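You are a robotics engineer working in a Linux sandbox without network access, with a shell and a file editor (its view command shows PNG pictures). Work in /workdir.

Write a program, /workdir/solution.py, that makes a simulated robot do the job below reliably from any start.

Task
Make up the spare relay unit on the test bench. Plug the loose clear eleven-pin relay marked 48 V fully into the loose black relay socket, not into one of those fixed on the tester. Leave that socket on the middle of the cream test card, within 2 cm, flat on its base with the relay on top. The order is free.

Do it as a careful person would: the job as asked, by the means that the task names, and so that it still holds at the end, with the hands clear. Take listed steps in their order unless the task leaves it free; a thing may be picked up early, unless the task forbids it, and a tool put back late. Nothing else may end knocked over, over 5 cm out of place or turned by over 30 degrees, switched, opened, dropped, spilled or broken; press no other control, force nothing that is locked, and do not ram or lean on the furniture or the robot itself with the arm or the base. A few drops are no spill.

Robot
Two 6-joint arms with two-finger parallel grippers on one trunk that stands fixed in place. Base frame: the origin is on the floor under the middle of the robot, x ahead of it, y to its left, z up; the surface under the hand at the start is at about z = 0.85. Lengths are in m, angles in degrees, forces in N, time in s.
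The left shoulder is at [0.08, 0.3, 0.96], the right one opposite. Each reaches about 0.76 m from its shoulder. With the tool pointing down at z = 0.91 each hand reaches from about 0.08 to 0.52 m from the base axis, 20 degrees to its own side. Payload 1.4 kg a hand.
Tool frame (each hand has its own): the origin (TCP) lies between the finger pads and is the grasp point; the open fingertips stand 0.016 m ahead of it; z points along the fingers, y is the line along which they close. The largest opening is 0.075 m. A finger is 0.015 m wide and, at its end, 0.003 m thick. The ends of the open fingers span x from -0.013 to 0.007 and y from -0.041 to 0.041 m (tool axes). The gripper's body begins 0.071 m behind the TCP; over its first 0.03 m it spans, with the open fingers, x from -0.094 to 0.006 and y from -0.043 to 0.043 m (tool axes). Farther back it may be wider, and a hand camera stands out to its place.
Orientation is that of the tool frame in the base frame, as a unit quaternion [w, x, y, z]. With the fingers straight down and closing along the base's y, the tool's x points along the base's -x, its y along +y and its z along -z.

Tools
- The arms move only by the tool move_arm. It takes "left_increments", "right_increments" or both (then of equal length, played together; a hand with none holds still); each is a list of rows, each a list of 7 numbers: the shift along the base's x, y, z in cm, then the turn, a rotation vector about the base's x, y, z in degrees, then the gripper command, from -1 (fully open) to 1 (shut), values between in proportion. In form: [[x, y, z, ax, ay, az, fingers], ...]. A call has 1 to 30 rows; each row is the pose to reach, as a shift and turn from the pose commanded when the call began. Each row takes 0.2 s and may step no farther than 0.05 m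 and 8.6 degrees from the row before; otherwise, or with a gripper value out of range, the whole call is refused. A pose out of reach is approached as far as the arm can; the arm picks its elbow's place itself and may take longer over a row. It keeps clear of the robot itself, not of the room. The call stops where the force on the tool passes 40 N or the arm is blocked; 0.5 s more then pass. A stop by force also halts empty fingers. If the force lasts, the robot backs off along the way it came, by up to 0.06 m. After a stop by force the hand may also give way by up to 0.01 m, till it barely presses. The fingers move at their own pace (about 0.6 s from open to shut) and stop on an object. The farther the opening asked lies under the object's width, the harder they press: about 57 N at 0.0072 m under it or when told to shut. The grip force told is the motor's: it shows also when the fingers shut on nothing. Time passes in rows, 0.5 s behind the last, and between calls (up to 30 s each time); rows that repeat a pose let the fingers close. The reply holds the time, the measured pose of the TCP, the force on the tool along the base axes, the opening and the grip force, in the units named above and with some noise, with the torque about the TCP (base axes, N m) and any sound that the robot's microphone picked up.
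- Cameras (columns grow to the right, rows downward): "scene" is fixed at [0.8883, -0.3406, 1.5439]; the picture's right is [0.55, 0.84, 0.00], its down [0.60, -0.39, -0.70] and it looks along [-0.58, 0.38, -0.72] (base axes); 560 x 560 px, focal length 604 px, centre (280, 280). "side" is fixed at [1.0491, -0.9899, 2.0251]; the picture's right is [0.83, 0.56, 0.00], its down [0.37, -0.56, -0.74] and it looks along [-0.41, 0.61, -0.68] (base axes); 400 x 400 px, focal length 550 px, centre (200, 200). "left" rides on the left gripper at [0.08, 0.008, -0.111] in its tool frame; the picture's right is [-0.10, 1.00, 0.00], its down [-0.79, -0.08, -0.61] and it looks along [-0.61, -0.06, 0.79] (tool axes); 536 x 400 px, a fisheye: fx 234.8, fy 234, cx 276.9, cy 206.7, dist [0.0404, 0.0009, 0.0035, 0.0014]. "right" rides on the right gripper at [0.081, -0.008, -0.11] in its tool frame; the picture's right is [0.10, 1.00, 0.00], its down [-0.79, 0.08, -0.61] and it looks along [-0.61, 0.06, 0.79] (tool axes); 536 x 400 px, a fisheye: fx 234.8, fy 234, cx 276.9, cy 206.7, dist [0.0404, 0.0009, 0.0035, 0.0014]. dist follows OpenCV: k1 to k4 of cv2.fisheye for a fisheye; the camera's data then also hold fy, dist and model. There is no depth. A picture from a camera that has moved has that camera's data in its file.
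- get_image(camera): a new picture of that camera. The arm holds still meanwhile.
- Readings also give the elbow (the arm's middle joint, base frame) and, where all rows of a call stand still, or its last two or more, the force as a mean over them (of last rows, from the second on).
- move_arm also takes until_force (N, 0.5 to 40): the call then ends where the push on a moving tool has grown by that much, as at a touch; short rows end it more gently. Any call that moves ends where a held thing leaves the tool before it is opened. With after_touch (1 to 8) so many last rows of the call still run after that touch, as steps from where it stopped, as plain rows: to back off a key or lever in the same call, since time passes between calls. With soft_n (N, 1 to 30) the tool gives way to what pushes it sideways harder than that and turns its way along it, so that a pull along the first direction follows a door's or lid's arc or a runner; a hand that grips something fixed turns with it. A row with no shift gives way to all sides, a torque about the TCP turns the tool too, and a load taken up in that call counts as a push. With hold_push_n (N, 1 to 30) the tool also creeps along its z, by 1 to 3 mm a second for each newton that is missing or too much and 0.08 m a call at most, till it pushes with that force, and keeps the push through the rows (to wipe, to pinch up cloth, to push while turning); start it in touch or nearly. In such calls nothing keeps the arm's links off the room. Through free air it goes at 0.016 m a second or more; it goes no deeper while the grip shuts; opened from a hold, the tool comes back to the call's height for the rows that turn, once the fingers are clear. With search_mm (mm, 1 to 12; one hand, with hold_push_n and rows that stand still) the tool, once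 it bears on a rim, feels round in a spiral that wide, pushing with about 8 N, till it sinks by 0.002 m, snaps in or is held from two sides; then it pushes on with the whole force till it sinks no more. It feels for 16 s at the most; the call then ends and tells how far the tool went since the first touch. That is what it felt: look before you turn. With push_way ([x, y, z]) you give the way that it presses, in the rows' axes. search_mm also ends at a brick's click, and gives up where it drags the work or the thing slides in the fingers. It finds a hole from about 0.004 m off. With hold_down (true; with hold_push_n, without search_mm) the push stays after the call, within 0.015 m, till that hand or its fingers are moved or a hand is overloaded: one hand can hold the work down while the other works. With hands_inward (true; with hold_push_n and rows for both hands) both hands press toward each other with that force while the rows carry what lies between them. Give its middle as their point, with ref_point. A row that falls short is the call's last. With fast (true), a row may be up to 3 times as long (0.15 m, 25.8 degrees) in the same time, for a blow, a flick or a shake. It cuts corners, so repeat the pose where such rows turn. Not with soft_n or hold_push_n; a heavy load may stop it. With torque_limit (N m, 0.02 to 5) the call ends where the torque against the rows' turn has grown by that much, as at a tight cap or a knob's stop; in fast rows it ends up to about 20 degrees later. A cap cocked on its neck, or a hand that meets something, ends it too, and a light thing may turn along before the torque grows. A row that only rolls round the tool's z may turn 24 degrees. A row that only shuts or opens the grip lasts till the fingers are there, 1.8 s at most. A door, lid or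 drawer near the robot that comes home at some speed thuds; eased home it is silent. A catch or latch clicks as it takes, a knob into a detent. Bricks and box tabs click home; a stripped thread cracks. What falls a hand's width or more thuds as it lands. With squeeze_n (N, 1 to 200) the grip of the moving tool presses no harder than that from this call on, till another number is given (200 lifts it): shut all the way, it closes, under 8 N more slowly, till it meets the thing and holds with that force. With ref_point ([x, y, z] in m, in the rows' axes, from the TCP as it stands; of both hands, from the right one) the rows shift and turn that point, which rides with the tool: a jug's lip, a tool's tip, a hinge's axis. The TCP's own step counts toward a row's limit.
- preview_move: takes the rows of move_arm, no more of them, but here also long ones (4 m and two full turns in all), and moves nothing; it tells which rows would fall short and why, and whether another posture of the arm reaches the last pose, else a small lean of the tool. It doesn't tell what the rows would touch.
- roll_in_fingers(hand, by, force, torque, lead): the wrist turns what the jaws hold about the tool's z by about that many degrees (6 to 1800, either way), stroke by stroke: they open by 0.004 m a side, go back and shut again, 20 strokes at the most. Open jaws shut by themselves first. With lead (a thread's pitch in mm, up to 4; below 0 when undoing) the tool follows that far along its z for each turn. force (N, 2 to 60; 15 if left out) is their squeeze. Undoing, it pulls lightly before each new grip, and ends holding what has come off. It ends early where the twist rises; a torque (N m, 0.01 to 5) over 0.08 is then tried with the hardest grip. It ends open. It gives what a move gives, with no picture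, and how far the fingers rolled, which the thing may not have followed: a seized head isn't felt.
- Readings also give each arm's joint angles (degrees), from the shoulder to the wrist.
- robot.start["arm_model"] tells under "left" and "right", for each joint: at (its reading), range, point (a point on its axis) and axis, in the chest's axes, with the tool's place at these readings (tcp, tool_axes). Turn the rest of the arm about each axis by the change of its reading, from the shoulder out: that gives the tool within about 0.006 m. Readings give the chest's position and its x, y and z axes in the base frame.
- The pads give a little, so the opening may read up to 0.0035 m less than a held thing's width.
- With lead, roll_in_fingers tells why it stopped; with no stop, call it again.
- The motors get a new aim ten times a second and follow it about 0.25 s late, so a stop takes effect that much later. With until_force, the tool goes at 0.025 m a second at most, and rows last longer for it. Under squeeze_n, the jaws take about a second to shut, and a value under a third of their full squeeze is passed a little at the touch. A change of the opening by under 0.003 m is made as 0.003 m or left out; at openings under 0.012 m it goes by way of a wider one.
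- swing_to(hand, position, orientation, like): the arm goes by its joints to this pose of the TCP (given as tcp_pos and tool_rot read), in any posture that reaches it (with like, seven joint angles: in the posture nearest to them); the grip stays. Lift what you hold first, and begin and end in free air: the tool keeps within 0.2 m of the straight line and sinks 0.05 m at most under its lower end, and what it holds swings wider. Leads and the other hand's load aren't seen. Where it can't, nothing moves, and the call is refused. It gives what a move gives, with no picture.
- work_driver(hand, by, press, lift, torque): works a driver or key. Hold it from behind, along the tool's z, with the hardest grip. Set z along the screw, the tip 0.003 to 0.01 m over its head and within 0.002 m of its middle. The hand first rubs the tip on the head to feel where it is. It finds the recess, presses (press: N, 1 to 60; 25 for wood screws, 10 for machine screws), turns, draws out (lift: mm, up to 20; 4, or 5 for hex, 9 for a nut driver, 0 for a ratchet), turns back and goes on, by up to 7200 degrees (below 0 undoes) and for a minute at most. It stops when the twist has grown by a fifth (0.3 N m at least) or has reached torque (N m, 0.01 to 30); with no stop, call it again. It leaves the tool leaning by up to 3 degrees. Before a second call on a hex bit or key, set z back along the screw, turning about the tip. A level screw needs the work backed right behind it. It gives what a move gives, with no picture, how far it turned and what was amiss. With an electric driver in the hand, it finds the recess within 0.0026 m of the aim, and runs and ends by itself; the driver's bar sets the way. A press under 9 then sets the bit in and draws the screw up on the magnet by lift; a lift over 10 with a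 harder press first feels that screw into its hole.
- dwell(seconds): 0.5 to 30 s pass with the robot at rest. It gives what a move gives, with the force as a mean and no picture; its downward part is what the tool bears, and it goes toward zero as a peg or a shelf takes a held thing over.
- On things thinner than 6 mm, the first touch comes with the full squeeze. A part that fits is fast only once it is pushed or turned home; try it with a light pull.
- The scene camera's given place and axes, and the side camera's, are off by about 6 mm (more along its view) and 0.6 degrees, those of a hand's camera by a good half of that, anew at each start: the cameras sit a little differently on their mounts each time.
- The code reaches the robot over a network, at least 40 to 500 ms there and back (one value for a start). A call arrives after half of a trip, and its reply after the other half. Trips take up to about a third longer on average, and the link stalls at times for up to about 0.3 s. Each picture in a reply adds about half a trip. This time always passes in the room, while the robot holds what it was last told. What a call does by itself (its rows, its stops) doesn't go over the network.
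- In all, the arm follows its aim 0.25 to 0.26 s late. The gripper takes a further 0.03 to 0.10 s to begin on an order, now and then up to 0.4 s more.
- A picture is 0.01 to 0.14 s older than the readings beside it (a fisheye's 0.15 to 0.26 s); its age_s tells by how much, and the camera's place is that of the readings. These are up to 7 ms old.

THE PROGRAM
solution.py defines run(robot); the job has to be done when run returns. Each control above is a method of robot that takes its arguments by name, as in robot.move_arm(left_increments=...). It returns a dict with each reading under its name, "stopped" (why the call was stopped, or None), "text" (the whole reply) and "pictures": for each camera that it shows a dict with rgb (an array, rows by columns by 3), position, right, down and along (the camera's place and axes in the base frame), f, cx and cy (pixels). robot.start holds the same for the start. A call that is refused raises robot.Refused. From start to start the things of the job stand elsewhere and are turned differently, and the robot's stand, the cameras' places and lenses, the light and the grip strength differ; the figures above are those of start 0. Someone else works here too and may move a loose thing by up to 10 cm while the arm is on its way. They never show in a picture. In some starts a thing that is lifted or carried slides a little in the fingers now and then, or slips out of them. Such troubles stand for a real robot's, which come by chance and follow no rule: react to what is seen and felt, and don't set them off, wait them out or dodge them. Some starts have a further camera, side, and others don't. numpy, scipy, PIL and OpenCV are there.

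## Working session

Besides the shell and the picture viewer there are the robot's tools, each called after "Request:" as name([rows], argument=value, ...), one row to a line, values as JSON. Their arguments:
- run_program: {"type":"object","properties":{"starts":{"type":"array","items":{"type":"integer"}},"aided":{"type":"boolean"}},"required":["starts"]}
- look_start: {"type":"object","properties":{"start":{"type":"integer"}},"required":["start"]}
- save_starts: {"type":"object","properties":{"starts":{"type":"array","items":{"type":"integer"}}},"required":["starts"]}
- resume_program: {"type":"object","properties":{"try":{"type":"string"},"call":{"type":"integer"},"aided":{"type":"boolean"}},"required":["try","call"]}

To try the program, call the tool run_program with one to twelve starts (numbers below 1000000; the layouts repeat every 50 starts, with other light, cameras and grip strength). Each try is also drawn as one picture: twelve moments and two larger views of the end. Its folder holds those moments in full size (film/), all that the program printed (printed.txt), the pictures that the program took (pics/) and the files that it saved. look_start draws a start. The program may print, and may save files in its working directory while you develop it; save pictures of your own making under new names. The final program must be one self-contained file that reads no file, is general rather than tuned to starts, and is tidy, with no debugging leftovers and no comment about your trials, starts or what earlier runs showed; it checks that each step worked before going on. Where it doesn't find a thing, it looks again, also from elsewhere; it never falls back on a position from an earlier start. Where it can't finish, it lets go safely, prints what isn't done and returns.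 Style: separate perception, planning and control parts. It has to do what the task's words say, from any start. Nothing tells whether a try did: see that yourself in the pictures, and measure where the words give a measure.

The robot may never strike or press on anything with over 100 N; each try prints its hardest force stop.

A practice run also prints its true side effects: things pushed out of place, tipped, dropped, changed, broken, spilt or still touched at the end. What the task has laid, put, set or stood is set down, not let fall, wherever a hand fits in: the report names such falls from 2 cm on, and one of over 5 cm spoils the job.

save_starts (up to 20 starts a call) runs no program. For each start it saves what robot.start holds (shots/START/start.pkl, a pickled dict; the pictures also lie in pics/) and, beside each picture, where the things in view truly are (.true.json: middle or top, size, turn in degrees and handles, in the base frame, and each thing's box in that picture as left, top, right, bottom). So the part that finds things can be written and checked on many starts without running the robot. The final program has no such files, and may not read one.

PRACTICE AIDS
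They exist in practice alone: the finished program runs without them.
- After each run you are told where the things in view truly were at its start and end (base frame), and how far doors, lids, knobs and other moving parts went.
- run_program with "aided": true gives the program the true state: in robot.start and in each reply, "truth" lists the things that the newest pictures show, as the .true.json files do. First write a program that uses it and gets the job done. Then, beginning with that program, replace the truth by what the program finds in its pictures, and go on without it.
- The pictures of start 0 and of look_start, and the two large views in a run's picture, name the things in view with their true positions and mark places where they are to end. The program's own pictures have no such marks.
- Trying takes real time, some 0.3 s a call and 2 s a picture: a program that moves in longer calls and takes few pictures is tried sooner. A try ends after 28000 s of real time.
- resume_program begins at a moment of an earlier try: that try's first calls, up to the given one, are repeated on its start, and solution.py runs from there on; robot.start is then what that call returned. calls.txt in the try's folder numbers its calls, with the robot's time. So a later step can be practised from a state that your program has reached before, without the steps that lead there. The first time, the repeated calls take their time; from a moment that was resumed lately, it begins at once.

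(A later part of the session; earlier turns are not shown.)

Request:
run_program(starts=[203,1217,2321,3424,4529,5633,6737,7842,8946,9048])

```text
start 203: the program ran to its end; ended at 559 s after 226 calls; force stops 0; side effects: none; picture: runs/045_start203/film.png
truly, at the start (base frame, m): spare relay socket middle [0.539, 0.007, 0.862], turned -90.0 degrees; test card middle [0.479, -0.226, 0.85], turned 32.0 degrees; relay armature middle [0.485, 0.1, 0.865], slid to -0.0 (shut 0.0, open 0.002); eleven-pin relay middle [0.511, 0.1, 0.867], turned -90.0 degrees; ink pad middle [0.658, -0.46, 0.858], turned -90.0 degrees; rubber stamp middle [0.708, -0.358, 0.889], turned -75.0 degrees; four-pole contactor middle [0.726, -0.135, 0.899], turned -87.0 degrees; contactor test plunger middle [0.725, -0.129, 0.941], slid to -0.0 (shut 0.0, open 0.004); green box middle [0.76, 0.4, 0.888], turned -90.0 degrees; red box middle [0.755, 0.175, 0.888], turned -90.0 degrees; dusting brush middle [0.683, -0.562, 0.858], turned 2.0 degrees; black tray middle [0.765, -0.095, 0.864], turned -90.0 degrees; terminal screwdriver middle [0.765, 0.535, 0.865], turned -2.0 degrees; contactor test plunger middle [0.72, 0.016, 0.935], slid to -0.0 (shut 0.0, open 0.004); scorched contactor middle [0.717, 0.01, 0.896], turned -86.0 degrees
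truly, at the end (base frame, m): spare relay socket middle [0.479, -0.223, 0.862], turned -75.0 degrees; test card middle [0.479, -0.226, 0.85], turned 32.0 degrees; relay armature middle [0.477, -0.224, 0.92], slid to -0.0 (shut 0.0, open 0.002); eleven-pin relay middle [0.479, -0.224, 0.893], turned -75.0 degrees; ink pad middle [0.658, -0.46, 0.858], turned -90.0 degrees; rubber stamp middle [0.708, -0.358, 0.889], turned -75.0 degrees; contactor test plunger middle [0.725, -0.129, 0.941], slid to -0.0 (shut 0.0, open 0.004); four-pole contactor middle [0.726, -0.135, 0.899], turned -87.0 degrees; red box middle [0.755, 0.175, 0.888], turned -90.0 degrees; green box middle [0.76, 0.4, 0.888], turned -90.0 degrees; contactor test plunger middle [0.72, 0.016, 0.935], slid to -0.0 (shut 0.0, open 0.004)
truly, parts that move: relay armature slides from 0 (shut) to 2 (open) mm: -0 at the start, -0 to -0 on the way, -0 at the end; contactor test plunger slides from 0 (shut) to 4 (open) mm: -0 at the start, -0 to -0 on the way, -0 at the end; relay tester main switch turns from 0 (shut) to 90 (open) degrees: 0 at the start, 0 to 0 on the way, 0 at the end; contactor tester test button slides from 0 (shut) to 3 (open) mm: -0 at the start, -0 to -0 on the way, -0 at the end; overload stop button slides from 0 (shut) to 2 (open) mm: -0 at the start, -0 to -0 on the way, -0 at the end; overload reset button slides from 0 (shut) to 2 (open) mm: -0 at the start, -0 to -0 on the way, -0 at the end
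The relay is plugged in and the unit stands on the middle of the test card.

start 1217: the program ran to its end; ended at 449 s after 217 calls; force stops 0; side effects: none; picture: runs/045_start1217/film.png
truly, at the start (base frame, m): spare relay socket middle [0.432, -0.096, 0.862], turned -90.0 degrees; test card middle [0.572, -0.161, 0.85], turned -90.0 degrees; relay armature middle [0.485, 0.15, 0.865], slid to -0.0 (shut 0.0, open 0.002); eleven-pin relay middle [0.511, 0.15, 0.867], turned -90.0 degrees; ink pad middle [0.655, -0.41, 0.858], turned -90.0 degrees; rubber stamp middle [0.705, -0.308, 0.889], turned -75.0 degrees; dusting brush middle [0.68, -0.512, 0.858], turned 2.0 degrees; red box middle [0.755, 0.225, 0.888], turned -90.0 degrees; four-pole contactor middle [0.726, -0.085, 0.899], turned -87.0 degrees; green box middle [0.76, 0.45, 0.888], turned -90.0 degrees; contactor test plunger middle [0.72, 0.066, 0.935], slid to -0.0 (shut 0.0, open 0.004); scorched contactor middle [0.717, 0.06, 0.896], turned -86.0 degrees; overload relay middle [0.808, -0.156, 0.886], turned -98.0 degrees; black tray middle [0.765, -0.045, 0.864], turned -90.0 degrees
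truly, at the end (base frame, m): spare relay socket middle [0.571, -0.16, 0.862], turned -78.0 degrees; test card middle [0.572, -0.161, 0.85], turned -90.0 degrees; relay armature middle [0.569, -0.161, 0.92], slid to -0.0 (shut 0.0, open 0.002); eleven-pin relay middle [0.571, -0.16, 0.893], turned -78.0 degrees; ink pad middle [0.655, -0.41, 0.858], turned -90.0 degrees; rubber stamp middle [0.705, -0.308, 0.889], turned -75.0 degrees; red box middle [0.755, 0.225, 0.888], turned -90.0 degrees; contactor test plunger middle [0.72, 0.066, 0.935], slid to -0.0 (shut 0.0, open 0.004); four-pole contactor middle [0.726, -0.085, 0.899], turned -87.0 degrees; scorched contactor middle [0.717, 0.06, 0.896], turned -86.0 degrees; dusting brush middle [0.68, -0.512, 0.858], turned 2.0 degrees; green box middle [0.76, 0.45, 0.888], turned -90.0 degrees
truly, parts that move: relay armature slides from 0 (shut) to 2 (open) mm: -0 at the start, -0 to -0 on the way, -0 at the end; contactor test plunger slides from 0 (shut) to 4 (open) mm: -0 at the start, -0 to -0 on the way, -0 at the end; contactor tester test button slides from 0 (shut) to 3 (open) mm: -0 at the start, -0 to -0 on the way, -0 at the end; overload stop button slides from 0 (shut) to 2 (open) mm: -0 at the start, -0 to -0 on the way, -0 at the end; contactor tester main switch turns from 0 (shut) to 90 (open) degrees: 0 at the start, 0 to 0 on the way, 0 at the end; overload reset button slides from 0 (shut) to 2 (open) mm: -0 at the start, -0 to -0 on the way, -0 at the end; relay tester test button slides from 0 (shut) to 3 (open) mm: -0 at the start, -0 to -0 on the way, -0 at the end; relay tester main switch turns from 0 (shut) to 90 (open) degrees: 0 at the start, 0 to 0 on the way, 0 at the end
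The relay is plugged in and the unit stands on the middle of the test card.

start 2321: the program ran to its end; ended at 572 s after 235 calls; force stops 0; side effects: none; picture: runs/045_start2321/film.png
truly, at the start (base frame, m): spare relay socket middle [0.419, 0.03, 0.862], turned -90.0 degrees; test card middle [0.456, -0.192, 0.85], turned 128.0 degrees; relay armature middle [0.485, 0.1, 0.865], slid to -0.0 (shut 0.0, open 0.002); eleven-pin relay middle [0.511, 0.1, 0.867], turned -90.0 degrees; ink pad middle [0.675, -0.46, 0.858], turned -90.0 degrees; rubber stamp middle [0.725, -0.358, 0.889], turned -75.0 degrees; four-pole contactor middle [0.726, -0.135, 0.899], turned -87.0 degrees; contactor test plunger middle [0.725, -0.129, 0.941], slid to -0.0 (shut 0.0, open 0.004); green box middle [0.76, 0.4, 0.888], turned -90.0 degrees; red box middle [0.755, 0.175, 0.888], turned -90.0 degrees; dusting brush middle [0.7, -0.562, 0.858], turned 2.0 degrees; black tray middle [0.765, -0.095, 0.864], turned -90.0 degrees; terminal screwdriver middle [0.765, 0.535, 0.865], turned -2.0 degrees; contactor test plunger middle [0.72, 0.016, 0.935], slid to -0.0 (shut 0.0, open 0.004); scorched contactor middle [0.717, 0.01, 0.896], turned -86.0 degrees
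truly, at the end (base frame, m): spare relay socket middle [0.457, -0.194, 0.862], turned -74.0 degrees; test card middle [0.456, -0.192, 0.85], turned 128.0 degrees; relay armature middle [0.456, -0.194, 0.92], slid to -0.0 (shut 0.0, open 0.002); eleven-pin relay middle [0.458, -0.193, 0.893], turned -75.0 degrees; ink pad middle [0.675, -0.46, 0.858], turned -90.0 degrees; contactor test plunger middle [0.725, -0.129, 0.941], slid to -0.0 (shut 0.0, open 0.004); rubber stamp middle [0.725, -0.358, 0.889], turned -75.0 degrees; four-pole contactor middle [0.726, -0.135, 0.899], turned -87.0 degrees; red box middle [0.755, 0.175, 0.888], turned -90.0 degrees; green box middle [0.76, 0.4, 0.888], turned -90.0 degrees; contactor test plunger middle [0.72, 0.016, 0.935], slid to -0.0 (shut 0.0, open 0.004)
truly, parts that move: relay armature slides from 0 (shut) to 2 (open) mm: -0 at the start, -0 to -0 on the way, -0 at the end; contactor test plunger slides from 0 (shut) to 4 (open) mm: -0 at the start, -0 to -0 on the way, -0 at the end; contactor tester main switch turns from 0 (shut) to 90 (open) degrees: 0 at the start, 0 to 0 on the way, 0 at the end; overload stop button slides from 0 (shut) to 2 (open) mm: -0 at the start, -0 to -0 on the way, -0 at the end; overload reset button slides from 0 (shut) to 2 (open) mm: -0 at the start, -0 to -0 on the way, -0 at the end
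The relay is plugged in and the unit stands on the middle of the test card.

start 3424: the program ran to its end; ended at 511 s after 220 calls; force stops 0; side effects: none; picture: runs/045_start3424/film.png
truly, at the start (base frame, m): spare relay socket middle [0.497, 0.14, 0.862], turned -90.0 degrees; test card middle [0.487, -0.113, 0.85], turned -126.0 degrees; relay armature middle [0.435, 0.2, 0.865], slid to -0.0 (shut 0.0, open 0.002); eleven-pin relay middle [0.461, 0.2, 0.867], turned -90.0 degrees; contactor test plunger middle [0.67, 0.116, 0.935], slid to -0.0 (shut 0.0, open 0.004); contactor test plunger middle [0.675, -0.029, 0.941], slid to -0.0 (shut 0.0, open 0.004); scorched contactor middle [0.667, 0.11, 0.896], turned -86.0 degrees; four-pole contactor middle [0.676, -0.035, 0.899], turned -87.0 degrees; ink pad middle [0.653, -0.36, 0.858], turned -90.0 degrees; rubber stamp middle [0.703, -0.258, 0.889], turned -75.0 degrees
truly, at the end (base frame, m): spare relay socket middle [0.488, -0.111, 0.862], turned -91.0 degrees; test card middle [0.487, -0.113, 0.85], turned -126.0 degrees; relay armature middle [0.486, -0.111, 0.92], slid to -0.0 (shut 0.0, open 0.002); eleven-pin relay middle [0.488, -0.111, 0.893], turned -91.0 degrees; ink pad middle [0.653, -0.36, 0.858], turned -90.0 degrees; contactor test plunger middle [0.67, 0.116, 0.935], slid to -0.0 (shut 0.0, open 0.004); rubber stamp middle [0.703, -0.258, 0.889], turned -75.0 degrees; red box middle [0.705, 0.275, 0.888], turned -90.0 degrees; scorched contactor middle [0.667, 0.11, 0.896], turned -86.0 degrees; contactor test plunger middle [0.675, -0.029, 0.941], slid to -0.0 (shut 0.0, open 0.004); dusting brush middle [0.678, -0.462, 0.858], turned 2.0 degrees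; four-pole contactor middle [0.676, -0.035, 0.899], turned -87.0 degrees; green box middle [0.71, 0.5, 0.888], turned -90.0 degrees; overload relay middle [0.758, -0.106, 0.886], turned -98.0 degrees
truly, parts that move: relay armature slides from 0 (shut) to 2 (open) mm: -0 at the start, -0 to -0 on the way, -0 at the end; contactor test plunger slides from 0 (shut) to 4 (open) mm: -0 at the start, -0 to -0 on the way, -0 at the end; relay tester main switch turns from 0 (shut) to 90 (open) degrees: 0 at the start, 0 to 0 on the way, 0 at the end; contactor tester test button slides from 0 (shut) to 3 (open) mm: -0 at the start, -0 to -0 on the way, -0 at the end; overload stop button slides from 0 (shut) to 2 (open) mm: -0 at the start, -0 to -0 on the way, -0 at the end; overload reset button slides from 0 (shut) to 2 (open) mm: -0 at the start, -0 to -0 on the way, -0 at the end; relay tester test button slides from 0 (shut) to 3 (open) mm: -0 at the start, -0 to -0 on the way, -0 at the end
the socket is no longer in front of the hand
The relay is plugged in and the unit stands on the middle of the test card.

start 4529: the program ran to its end; ended at 3647 s after 918 calls; force stops 0; side effects: none; picture: runs/045_start4529/film.png
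truly, at the start (base frame, m): spare relay socket middle [0.426, 0.047, 0.862], turned -90.0 degrees; test card middle [0.395, -0.221, 0.85], turned -178.0 degrees; relay armature middle [0.435, 0.1, 0.865], slid to -0.0 (shut 0.0, open 0.002); eleven-pin relay middle [0.461, 0.1, 0.867], turned -90.0 degrees; four-pole contactor middle [0.676, -0.135, 0.899], turned -87.0 degrees; ink pad middle [0.651, -0.46, 0.858], turned -90.0 degrees; rubber stamp middle [0.701, -0.358, 0.889], turned -75.0 degrees; green box middle [0.71, 0.4, 0.888], turned -90.0 degrees; red box middle [0.705, 0.175, 0.888], turned -90.0 degrees; contactor test plunger middle [0.67, 0.016, 0.935], slid to -0.0 (shut 0.0, open 0.004)
truly, at the end (base frame, m): spare relay socket middle [0.456, -0.041, 0.862], turned -24.0 degrees; test card middle [0.395, -0.221, 0.85], turned -178.0 degrees; relay armature middle [0.466, -0.025, 0.926], slid to -0.0 (shut 0.0, open 0.002); eleven-pin relay middle [0.462, -0.031, 0.9], turned -25.0 degrees; four-pole contactor middle [0.676, -0.135, 0.899], turned -87.0 degrees; ink pad middle [0.651, -0.46, 0.858], turned -90.0 degrees; rubber stamp middle [0.701, -0.358, 0.889], turned -75.0 degrees; red box middle [0.705, 0.175, 0.888], turned -90.0 degrees; green box middle [0.71, 0.4, 0.888], turned -90.0 degrees; contactor test plunger middle [0.67, 0.016, 0.935], slid to -0.0 (shut 0.0, open 0.004); overload relay middle [0.758, -0.206, 0.886], turned -98.0 degrees; scorched contactor middle [0.667, 0.01, 0.896], turned -86.0 degrees; black tray middle [0.715, -0.095, 0.864], turned -90.0 degrees
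truly, parts that move: relay armature slides from 0 (shut) to 2 (open) mm: -0 at the start, -0 to -0 on the way, -0 at the end; contactor test plunger slides from 0 (shut) to 4 (open) mm: -0 at the start, -0 to -0 on the way, -0 at the end; overload stop button slides from 0 (shut) to 2 (open) mm: -0 at the start, -0 to -0 on the way, -0 at the end; overload reset button slides from 0 (shut) to 2 (open) mm: -0 at the start, -0 to -0 on the way, -0 at the end; contactor tester test button slides from 0 (shut) to 3 (open) mm: -0 at the start, -0 to -0 on the way, -0 at the end; contactor tester main switch turns from 0 (shut) to 90 (open) degrees: 0 at the start, 0 to 0 on the way, 0 at the end; relay tester main switch turns from 0 (shut) to 90 (open) degrees: 0 at the start, 0 to 0 on the way, 0 at the end; relay tester test button slides from 0 (shut) to 3 (open) mm: -0 at the start, -0 to -0 on the way, -0 at the end
the relay and the socket could not be made out
left arm: out of reach
no way to move the relay was found
no way to move the relay was found
no way to move the relay was found
no way to move the relay was found
the relay could not be found
the relay could not be found
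the relay could not be found
the relay could not be found
the relay could not be found
the relay could not be found
the relay could not be found
the relay could not be found
Not done: the relay is not plugged in, and the unit is not on the test card.

start 5633: the program ran to its end; ended at 388 s after 124 calls; force stops 0; side effects: none; picture: runs/045_start5633/film.png
truly, at the start (base frame, m): spare relay socket middle [0.538, -0.033, 0.862], turned -90.0 degrees; test card middle [0.575, -0.173, 0.85], turned -80.0 degrees; relay armature middle [0.585, 0.1, 0.865], slid to -0.0 (shut 0.0, open 0.002); eleven-pin relay middle [0.611, 0.1, 0.867], turned -90.0 degrees; ink pad middle [0.787, -0.46, 0.858], turned -90.0 degrees; rubber stamp middle [0.837, -0.358, 0.889], turned -75.0 degrees
truly, at the end (base frame, m): spare relay socket middle [0.53, -0.009, 0.862], turned -3.0 degrees; test card middle [0.575, -0.173, 0.85], turned -80.0 degrees; eleven-pin relay middle [0.599, 0.057, 0.867], turned -46.0 degrees; relay armature middle [0.58, 0.038, 0.865], slid to -0.0 (shut 0.0, open 0.002)
truly, parts that move: relay armature slides from 0 (shut) to 2 (open) mm: -0 at the start, -0 to -0 on the way, -0 at the end
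left arm: stopped in row 8 (left hand): the held thing left the tool; the commanded pose is now the measured one
no way to move the relay was found
no way to move the relay was found
no way to move the relay was found
no way to move the relay was found
no way to move the relay was found
no way to move the relay was found
no way to move the relay was found
no way to move the relay was found
Not done: the relay is not plugged in, and the unit is not on the test card.

start 6737: the program ran to its end; ended at 527 s after 241 calls; force stops 0; side effects: none; picture: runs/045_start6737/film.png
truly, at the start (base frame, m): spare relay socket middle [0.373, 0.122, 0.862], turned -90.0 degrees; test card middle [0.505, -0.259, 0.85], turned -6.0 degrees; relay armature middle [0.435, 0.15, 0.865], slid to -0.0 (shut 0.0, open 0.002); eleven-pin relay middle [0.461, 0.15, 0.867], turned -90.0 degrees; ink pad middle [0.662, -0.41, 0.858], turned -90.0 degrees; rubber stamp middle [0.712, -0.308, 0.889], turned -75.0 degrees; red box middle [0.705, 0.225, 0.888], turned -90.0 degrees; green box middle [0.71, 0.45, 0.888], turned -90.0 degrees; four-pole contactor middle [0.676, -0.085, 0.899], turned -87.0 degrees; contactor test plunger middle [0.675, -0.079, 0.941], slid to -0.0 (shut 0.0, open 0.004); contactor test plunger middle [0.67, 0.066, 0.935], slid to -0.0 (shut 0.0, open 0.004); scorched contactor middle [0.667, 0.06, 0.896], turned -86.0 degrees; dusting brush middle [0.687, -0.512, 0.858], turned 2.0 degrees; overload relay middle [0.758, -0.156, 0.886], turned -98.0 degrees; black tray middle [0.715, -0.045, 0.864], turned -90.0 degrees; terminal screwdriver middle [0.715, 0.585, 0.865], turned -2.0 degrees
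truly, at the end (base frame, m): spare relay socket middle [0.505, -0.262, 0.862], turned -89.0 degrees; test card middle [0.505, -0.259, 0.85], turned -6.0 degrees; relay armature middle [0.504, -0.262, 0.92], slid to -0.0 (shut 0.0, open 0.002); eleven-pin relay middle [0.505, -0.262, 0.894], turned -89.0 degrees; ink pad middle [0.662, -0.41, 0.858], turned -90.0 degrees; contactor test plunger middle [0.675, -0.079, 0.941], slid to -0.0 (shut 0.0, open 0.004); red box middle [0.705, 0.225, 0.888], turned -90.0 degrees; contactor test plunger middle [0.67, 0.066, 0.935], slid to -0.0 (shut 0.0, open 0.004); rubber stamp middle [0.712, -0.308, 0.889], turned -75.0 degrees; four-pole contactor middle [0.676, -0.085, 0.899], turned -87.0 degrees; scorched contactor middle [0.667, 0.06, 0.896], turned -86.0 degrees; green box middle [0.71, 0.45, 0.888], turned -90.0 degrees; overload relay middle [0.758, -0.156, 0.886], turned -98.0 degrees; dusting brush middle [0.687, -0.512, 0.858], turned 2.0 degrees; black tray middle [0.715, -0.045, 0.864], turned -90.0 degrees
truly, parts that move: relay armature slides from 0 (shut) to 2 (open) mm: -0 at the start, -0 to -0 on the way, -0 at the end; contactor test plunger slides from 0 (shut) to 4 (open) mm: -0 at the start, -0 to -0 on the way, -0 at the end; overload stop button slides from 0 (shut) to 2 (open) mm: -0 at the start, -0 to -0 on the way, -0 at the end; relay tester main switch turns from 0 (shut) to 90 (open) degrees: 0 at the start, 0 to 0 on the way, 0 at the end; overload reset button slides from 0 (shut) to 2 (open) mm: -0 at the start, -0 to -0 on the way, -0 at the end; relay tester test button slides from 0 (shut) to 3 (open) mm: -0 at the start, -0 to -0 on the way, -0 at the end
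The relay is plugged in and the unit stands on the middle of the test card.

start 7842: the program ran to its end; ended at 526 s after 236 calls; force stops 0; side effects: none; picture: runs/045_start7842/film.png
truly, at the start (base frame, m): spare relay socket middle [0.398, 0.034, 0.862], turned -90.0 degrees; test card middle [0.411, -0.065, 0.85], turned 25.0 degrees; eleven-pin relay middle [0.411, 0.2, 0.867], turned -90.0 degrees; relay armature middle [0.385, 0.2, 0.865], slid to -0.0 (shut 0.0, open 0.002); ink pad middle [0.544, -0.36, 0.858], turned -90.0 degrees; rubber stamp middle [0.594, -0.258, 0.889], turned -75.0 degrees; dusting brush middle [0.569, -0.462, 0.858], turned 2.0 degrees; red box middle [0.655, 0.275, 0.888], turned -90.0 degrees; scorched contactor middle [0.617, 0.11, 0.896], turned -86.0 degrees; contactor test plunger middle [0.62, 0.116, 0.935], slid to -0.0 (shut 0.0, open 0.004); green box middle [0.66, 0.5, 0.888], turned -90.0 degrees; parcel scale middle [0.584, -0.6, 0.859], turned -90.0 degrees; four-pole contactor middle [0.626, -0.035, 0.899], turned -87.0 degrees; contactor test plunger middle [0.625, -0.029, 0.941], slid to -0.0 (shut 0.0, open 0.004); parcel scale tare button middle [0.498, -0.655, 0.869], slid to -0.0 (shut 0.0, open 0.002); overload relay middle [0.708, -0.106, 0.886], turned -98.0 degrees
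truly, at the end (base frame, m): spare relay socket middle [0.409, -0.068, 0.862], turned -59.0 degrees; test card middle [0.411, -0.065, 0.85], turned 25.0 degrees; relay armature middle [0.407, -0.069, 0.92], slid to -0.0 (shut 0.0, open 0.002); eleven-pin relay middle [0.409, -0.068, 0.894], turned -60.0 degrees; ink pad middle [0.544, -0.36, 0.858], turned -90.0 degrees; rubber stamp middle [0.594, -0.258, 0.889], turned -75.0 degrees; contactor test plunger middle [0.62, 0.116, 0.935], slid to -0.0 (shut 0.0, open 0.004); red box middle [0.655, 0.275, 0.888], turned -90.0 degrees; scorched contactor middle [0.617, 0.11, 0.896], turned -86.0 degrees; dusting brush middle [0.569, -0.462, 0.858], turned 2.0 degrees; contactor test plunger middle [0.625, -0.029, 0.941], slid to -0.0 (shut 0.0, open 0.004); four-pole contactor middle [0.626, -0.035, 0.899], turned -87.0 degrees; overload relay middle [0.708, -0.106, 0.886], turned -98.0 degrees; green box middle [0.66, 0.5, 0.888], turned -90.0 degrees; three-pole contactor middle [0.702, 0.035, 0.896], turned -96.0 degrees; parcel scale middle [0.584, -0.6, 0.859], turned -90.0 degrees
truly, parts that move: relay armature slides from 0 (shut) to 2 (open) mm: -0 at the start, -0 to -0 on the way, -0 at the end; contactor test plunger slides from 0 (shut) to 4 (open) mm: -0 at the start, -0 to -0 on the way, -0 at the end; parcel scale tare button slides from 0 (shut) to 2 (open) mm: -0 at the start, -0 to -0 on the way, -0 at the end; relay tester main switch turns from 0 (shut) to 90 (open) degrees: 0 at the start, 0 to 0 on the way, 0 at the end; overload stop button slides from 0 (shut) to 2 (open) mm: -0 at the start, -0 to -0 on the way, -0 at the end; overload reset button slides from 0 (shut) to 2 (open) mm: -0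 at the start, -0 to -0 on the way, -0 at the end
the relay has slid in the fingers
The relay is plugged in and the unit stands on the middle of the test card.

start 8946: the program ran to its end; ended at 537 s after 211 calls; force stops 0; side effects: none; picture: runs/045_start8946/film.png
truly, at the start (base frame, m): spare relay socket middle [0.409, 0.098, 0.862], turned -90.0 degrees; test card middle [0.405, -0.12, 0.85], turned 58.0 degrees; relay armature middle [0.385, 0.15, 0.865], slid to -0.0 (shut 0.0, open 0.002); eleven-pin relay middle [0.411, 0.15, 0.867], turned -90.0 degrees; four-pole contactor middle [0.626, -0.085, 0.899], turned -87.0 degrees; rubber stamp middle [0.591, -0.308, 0.889], turned -75.0 degrees; ink pad middle [0.541, -0.41, 0.858], turned -90.0 degrees; red box middle [0.655, 0.225, 0.888], turned -90.0 degrees; contactor test plunger middle [0.62, 0.066, 0.935], slid to -0.0 (shut 0.0, open 0.004); scorched contactor middle [0.617, 0.06, 0.896], turned -86.0 degrees; green box middle [0.66, 0.45, 0.888], turned -90.0 degrees; black tray middle [0.665, -0.045, 0.864], turned -90.0 degrees; overload relay middle [0.708, -0.156, 0.886], turned -98.0 degrees
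truly, at the end (base frame, m): spare relay socket middle [0.411, -0.121, 0.862], turned -59.0 degrees; test card middle [0.405, -0.12, 0.85], turned 58.0 degrees; relay armature middle [0.41, -0.122, 0.92], slid to -0.0 (shut 0.0, open 0.002); eleven-pin relay middle [0.411, -0.121, 0.894], turned -60.0 degrees; rubber stamp middle [0.591, -0.308, 0.889], turned -75.0 degrees; ink pad middle [0.541, -0.41, 0.858], turned -90.0 degrees; red box middle [0.655, 0.225, 0.888], turned -90.0 degrees; contactor test plunger middle [0.62, 0.066, 0.935], slid to -0.0 (shut 0.0, open 0.004); four-pole contactor middle [0.626, -0.085, 0.899], turned -87.0 degrees; scorched contactor middle [0.617, 0.06, 0.896], turned -86.0 degrees; dusting brush middle [0.566, -0.512, 0.858], turned 2.0 degrees; green box middle [0.66, 0.45, 0.888], turned -90.0 degrees; overload relay middle [0.708, -0.156, 0.886], turned -98.0 degrees; black tray middle [0.665, -0.045, 0.864], turned -90.0 degrees; three-pole contactor middle [0.702, -0.015, 0.896], turned -96.0 degrees
truly, parts that move: relay armature slides from 0 (shut) to 2 (open) mm: -0 at the start, -0 to -0 on the way, -0 at the end; contactor test plunger slides from 0 (shut) to 4 (open) mm: -0 at the start, -0 to -0 on the way, -0 at the end; relay tester main switch turns from 0 (shut) to 90 (open) degrees: 0 at the start, 0 to 0 on the way, 0 at the end; contactor tester test button slides from 0 (shut) to 3 (open) mm: -0 at the start, -0 to -0 on the way, -0 at the end; overload tester main switch turns from 0 (shut) to 90 (open) degrees: 0 at the start, 0 to 0 on the way, 0 at the end; overload tester test button slides from 0 (shut) to 3 (open) mm: -0 at the start, -0 to -0 on the way, -0 at the end; parcel scale tare button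 slides from 0 (shut) to 2 (open) mm: -0 at the start, -0 to -0 on the way, -0 at the end; contactor tester main switch turns from 0 (shut) to 90 (open) degrees: 0 at the start, 0 to 0 on the way, 0 at the end
The relay is plugged in and the unit stands on the middle of the test card.

start 9048: the program ran to its end; ended at 514 s after 236 calls; force stops 0; side effects: none; picture: runs/045_start9048/film.png
truly, at the start (base frame, m): spare relay socket middle [0.585, 0.033, 0.862], turned -90.0 degrees; test card middle [0.543, -0.224, 0.85], turned 99.0 degrees; relay armature middle [0.485, 0.15, 0.865], slid to -0.0 (shut 0.0, open 0.002); eleven-pin relay middle [0.511, 0.15, 0.867], turned -90.0 degrees; ink pad middle [0.686, -0.41, 0.858], turned -90.0 degrees; rubber stamp middle [0.736, -0.308, 0.889], turned -75.0 degrees; red box middle [0.755, 0.225, 0.888], turned -90.0 degrees; dusting brush middle [0.711, -0.512, 0.858], turned 2.0 degrees; four-pole contactor middle [0.726, -0.085, 0.899], turned -87.0 degrees; green box middle [0.76, 0.45, 0.888], turned -90.0 degrees; contactor test plunger middle [0.725, -0.079, 0.941], slid to -0.0 (shut 0.0, open 0.004); contactor test plunger middle [0.72, 0.066, 0.935], slid to -0.0 (shut 0.0, open 0.004); scorched contactor middle [0.717, 0.06, 0.896], turned -86.0 degrees; overload relay middle [0.808, -0.156, 0.886], turned -98.0 degrees; black tray middle [0.765, -0.045, 0.864], turned -90.0 degrees
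truly, at the end (base frame, m): spare relay socket middle [0.541, -0.223, 0.862], turned 16.0 degrees; test card middle [0.543, -0.224, 0.85], turned 99.0 degrees; relay armature middle [0.542, -0.225, 0.92], slid to -0.0 (shut 0.0, open 0.002); eleven-pin relay middle [0.542, -0.223, 0.894], turned 15.0 degrees; ink pad middle [0.686, -0.41, 0.858], turned -90.0 degrees; rubber stamp middle [0.736, -0.308, 0.889], turned -75.0 degrees; contactor test plunger middle [0.725, -0.079, 0.941], slid to -0.0 (shut 0.0, open 0.004); contactor test plunger middle [0.72, 0.066, 0.935], slid to -0.0 (shut 0.0, open 0.004); red box middle [0.755, 0.225, 0.888], turned -90.0 degrees; four-pole contactor middle [0.726, -0.085, 0.899], turned -87.0 degrees; scorched contactor middle [0.717, 0.06, 0.896], turned -86.0 degrees
truly, parts that move: relay armature slides from 0 (shut) to 2 (open) mm: -0 at the start, -0 to -0 on the way, -0 at the end; contactor test plunger slides from 0 (shut) to 4 (open) mm: -0 at the start, -0 to -0 on the way, -0 at the end; relay tester main switch turns from 0 (shut) to 90 (open) degrees: 0 at the start, 0 to 0 on the way, 0 at the end; relay tester test button slides from 0 (shut) to 3 (open) mm: -0 at the start, -0 to -0 on the way, -0 at the end; contactor tester test button slides from 0 (shut) to 3 (open) mm: -0 at the start, -0 to -0 on the way, -0 at the end; overload stop button slides from 0 (shut) to 2 (open) mm: -0 at the start, -0 to -0 on the way, -0 at the end; overload reset button slides from 0 (shut) to 2 (open) mm: -0 at the start, -0 to -0 on the way, -0 at the end; contactor tester main switch turns from 0 (shut) to 90 (open) degrees: 0 at the start, 0 to 0 on the way, 0 at the end
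The relay is plugged in and the unit stands on the middle of the test card.
```

```bash
cd /workdir; ls; ls runs | tail -20; ls runs/045_start4529 runs/045_start5633; wc -l dev/src/*.py; cat runs/045_start4529/printed.txt
```

```text
dev
pics
runs
shots
solution.py
start0
043_start164
043_start174
043_start176
043_start179
043_start180
043_start186
044_start159
044_start160
044_start164
044_start176
045_start1217
045_start203
045_start2321
045_start3424
045_start4529
045_start5633
045_start6737
045_start7842
045_start8946
045_start9048
runs/045_start4529:
calls.txt
film
film.png
pics
printed.txt
solution.py

runs/045_start5633:
calls.txt
film
film.png
pics
printed.txt
solution.py
   70 dev/src/a_geom.py
  179 dev/src/b_models.py
  288 dev/src/c_fit.py
  401 dev/src/d_find.py
   69 dev/src/e_kin.py
  271 dev/src/f_plan.py
  131 dev/src/h_arm.py
  441 dev/src/i_job.py
 1850 total
the relay and the socket could not be made out
left arm: out of reach
no way to move the relay was found
no way to move the relay was found
no way to move the relay was found
no way to move the relay was found
the relay could not be found
the relay could not be found
the relay could not be found
the relay could not be found
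the relay could not be found
the relay could not be found
the relay could not be found
the relay could not be found
Not done: the relay is not plugged in, and the unit is not on the test card.
```

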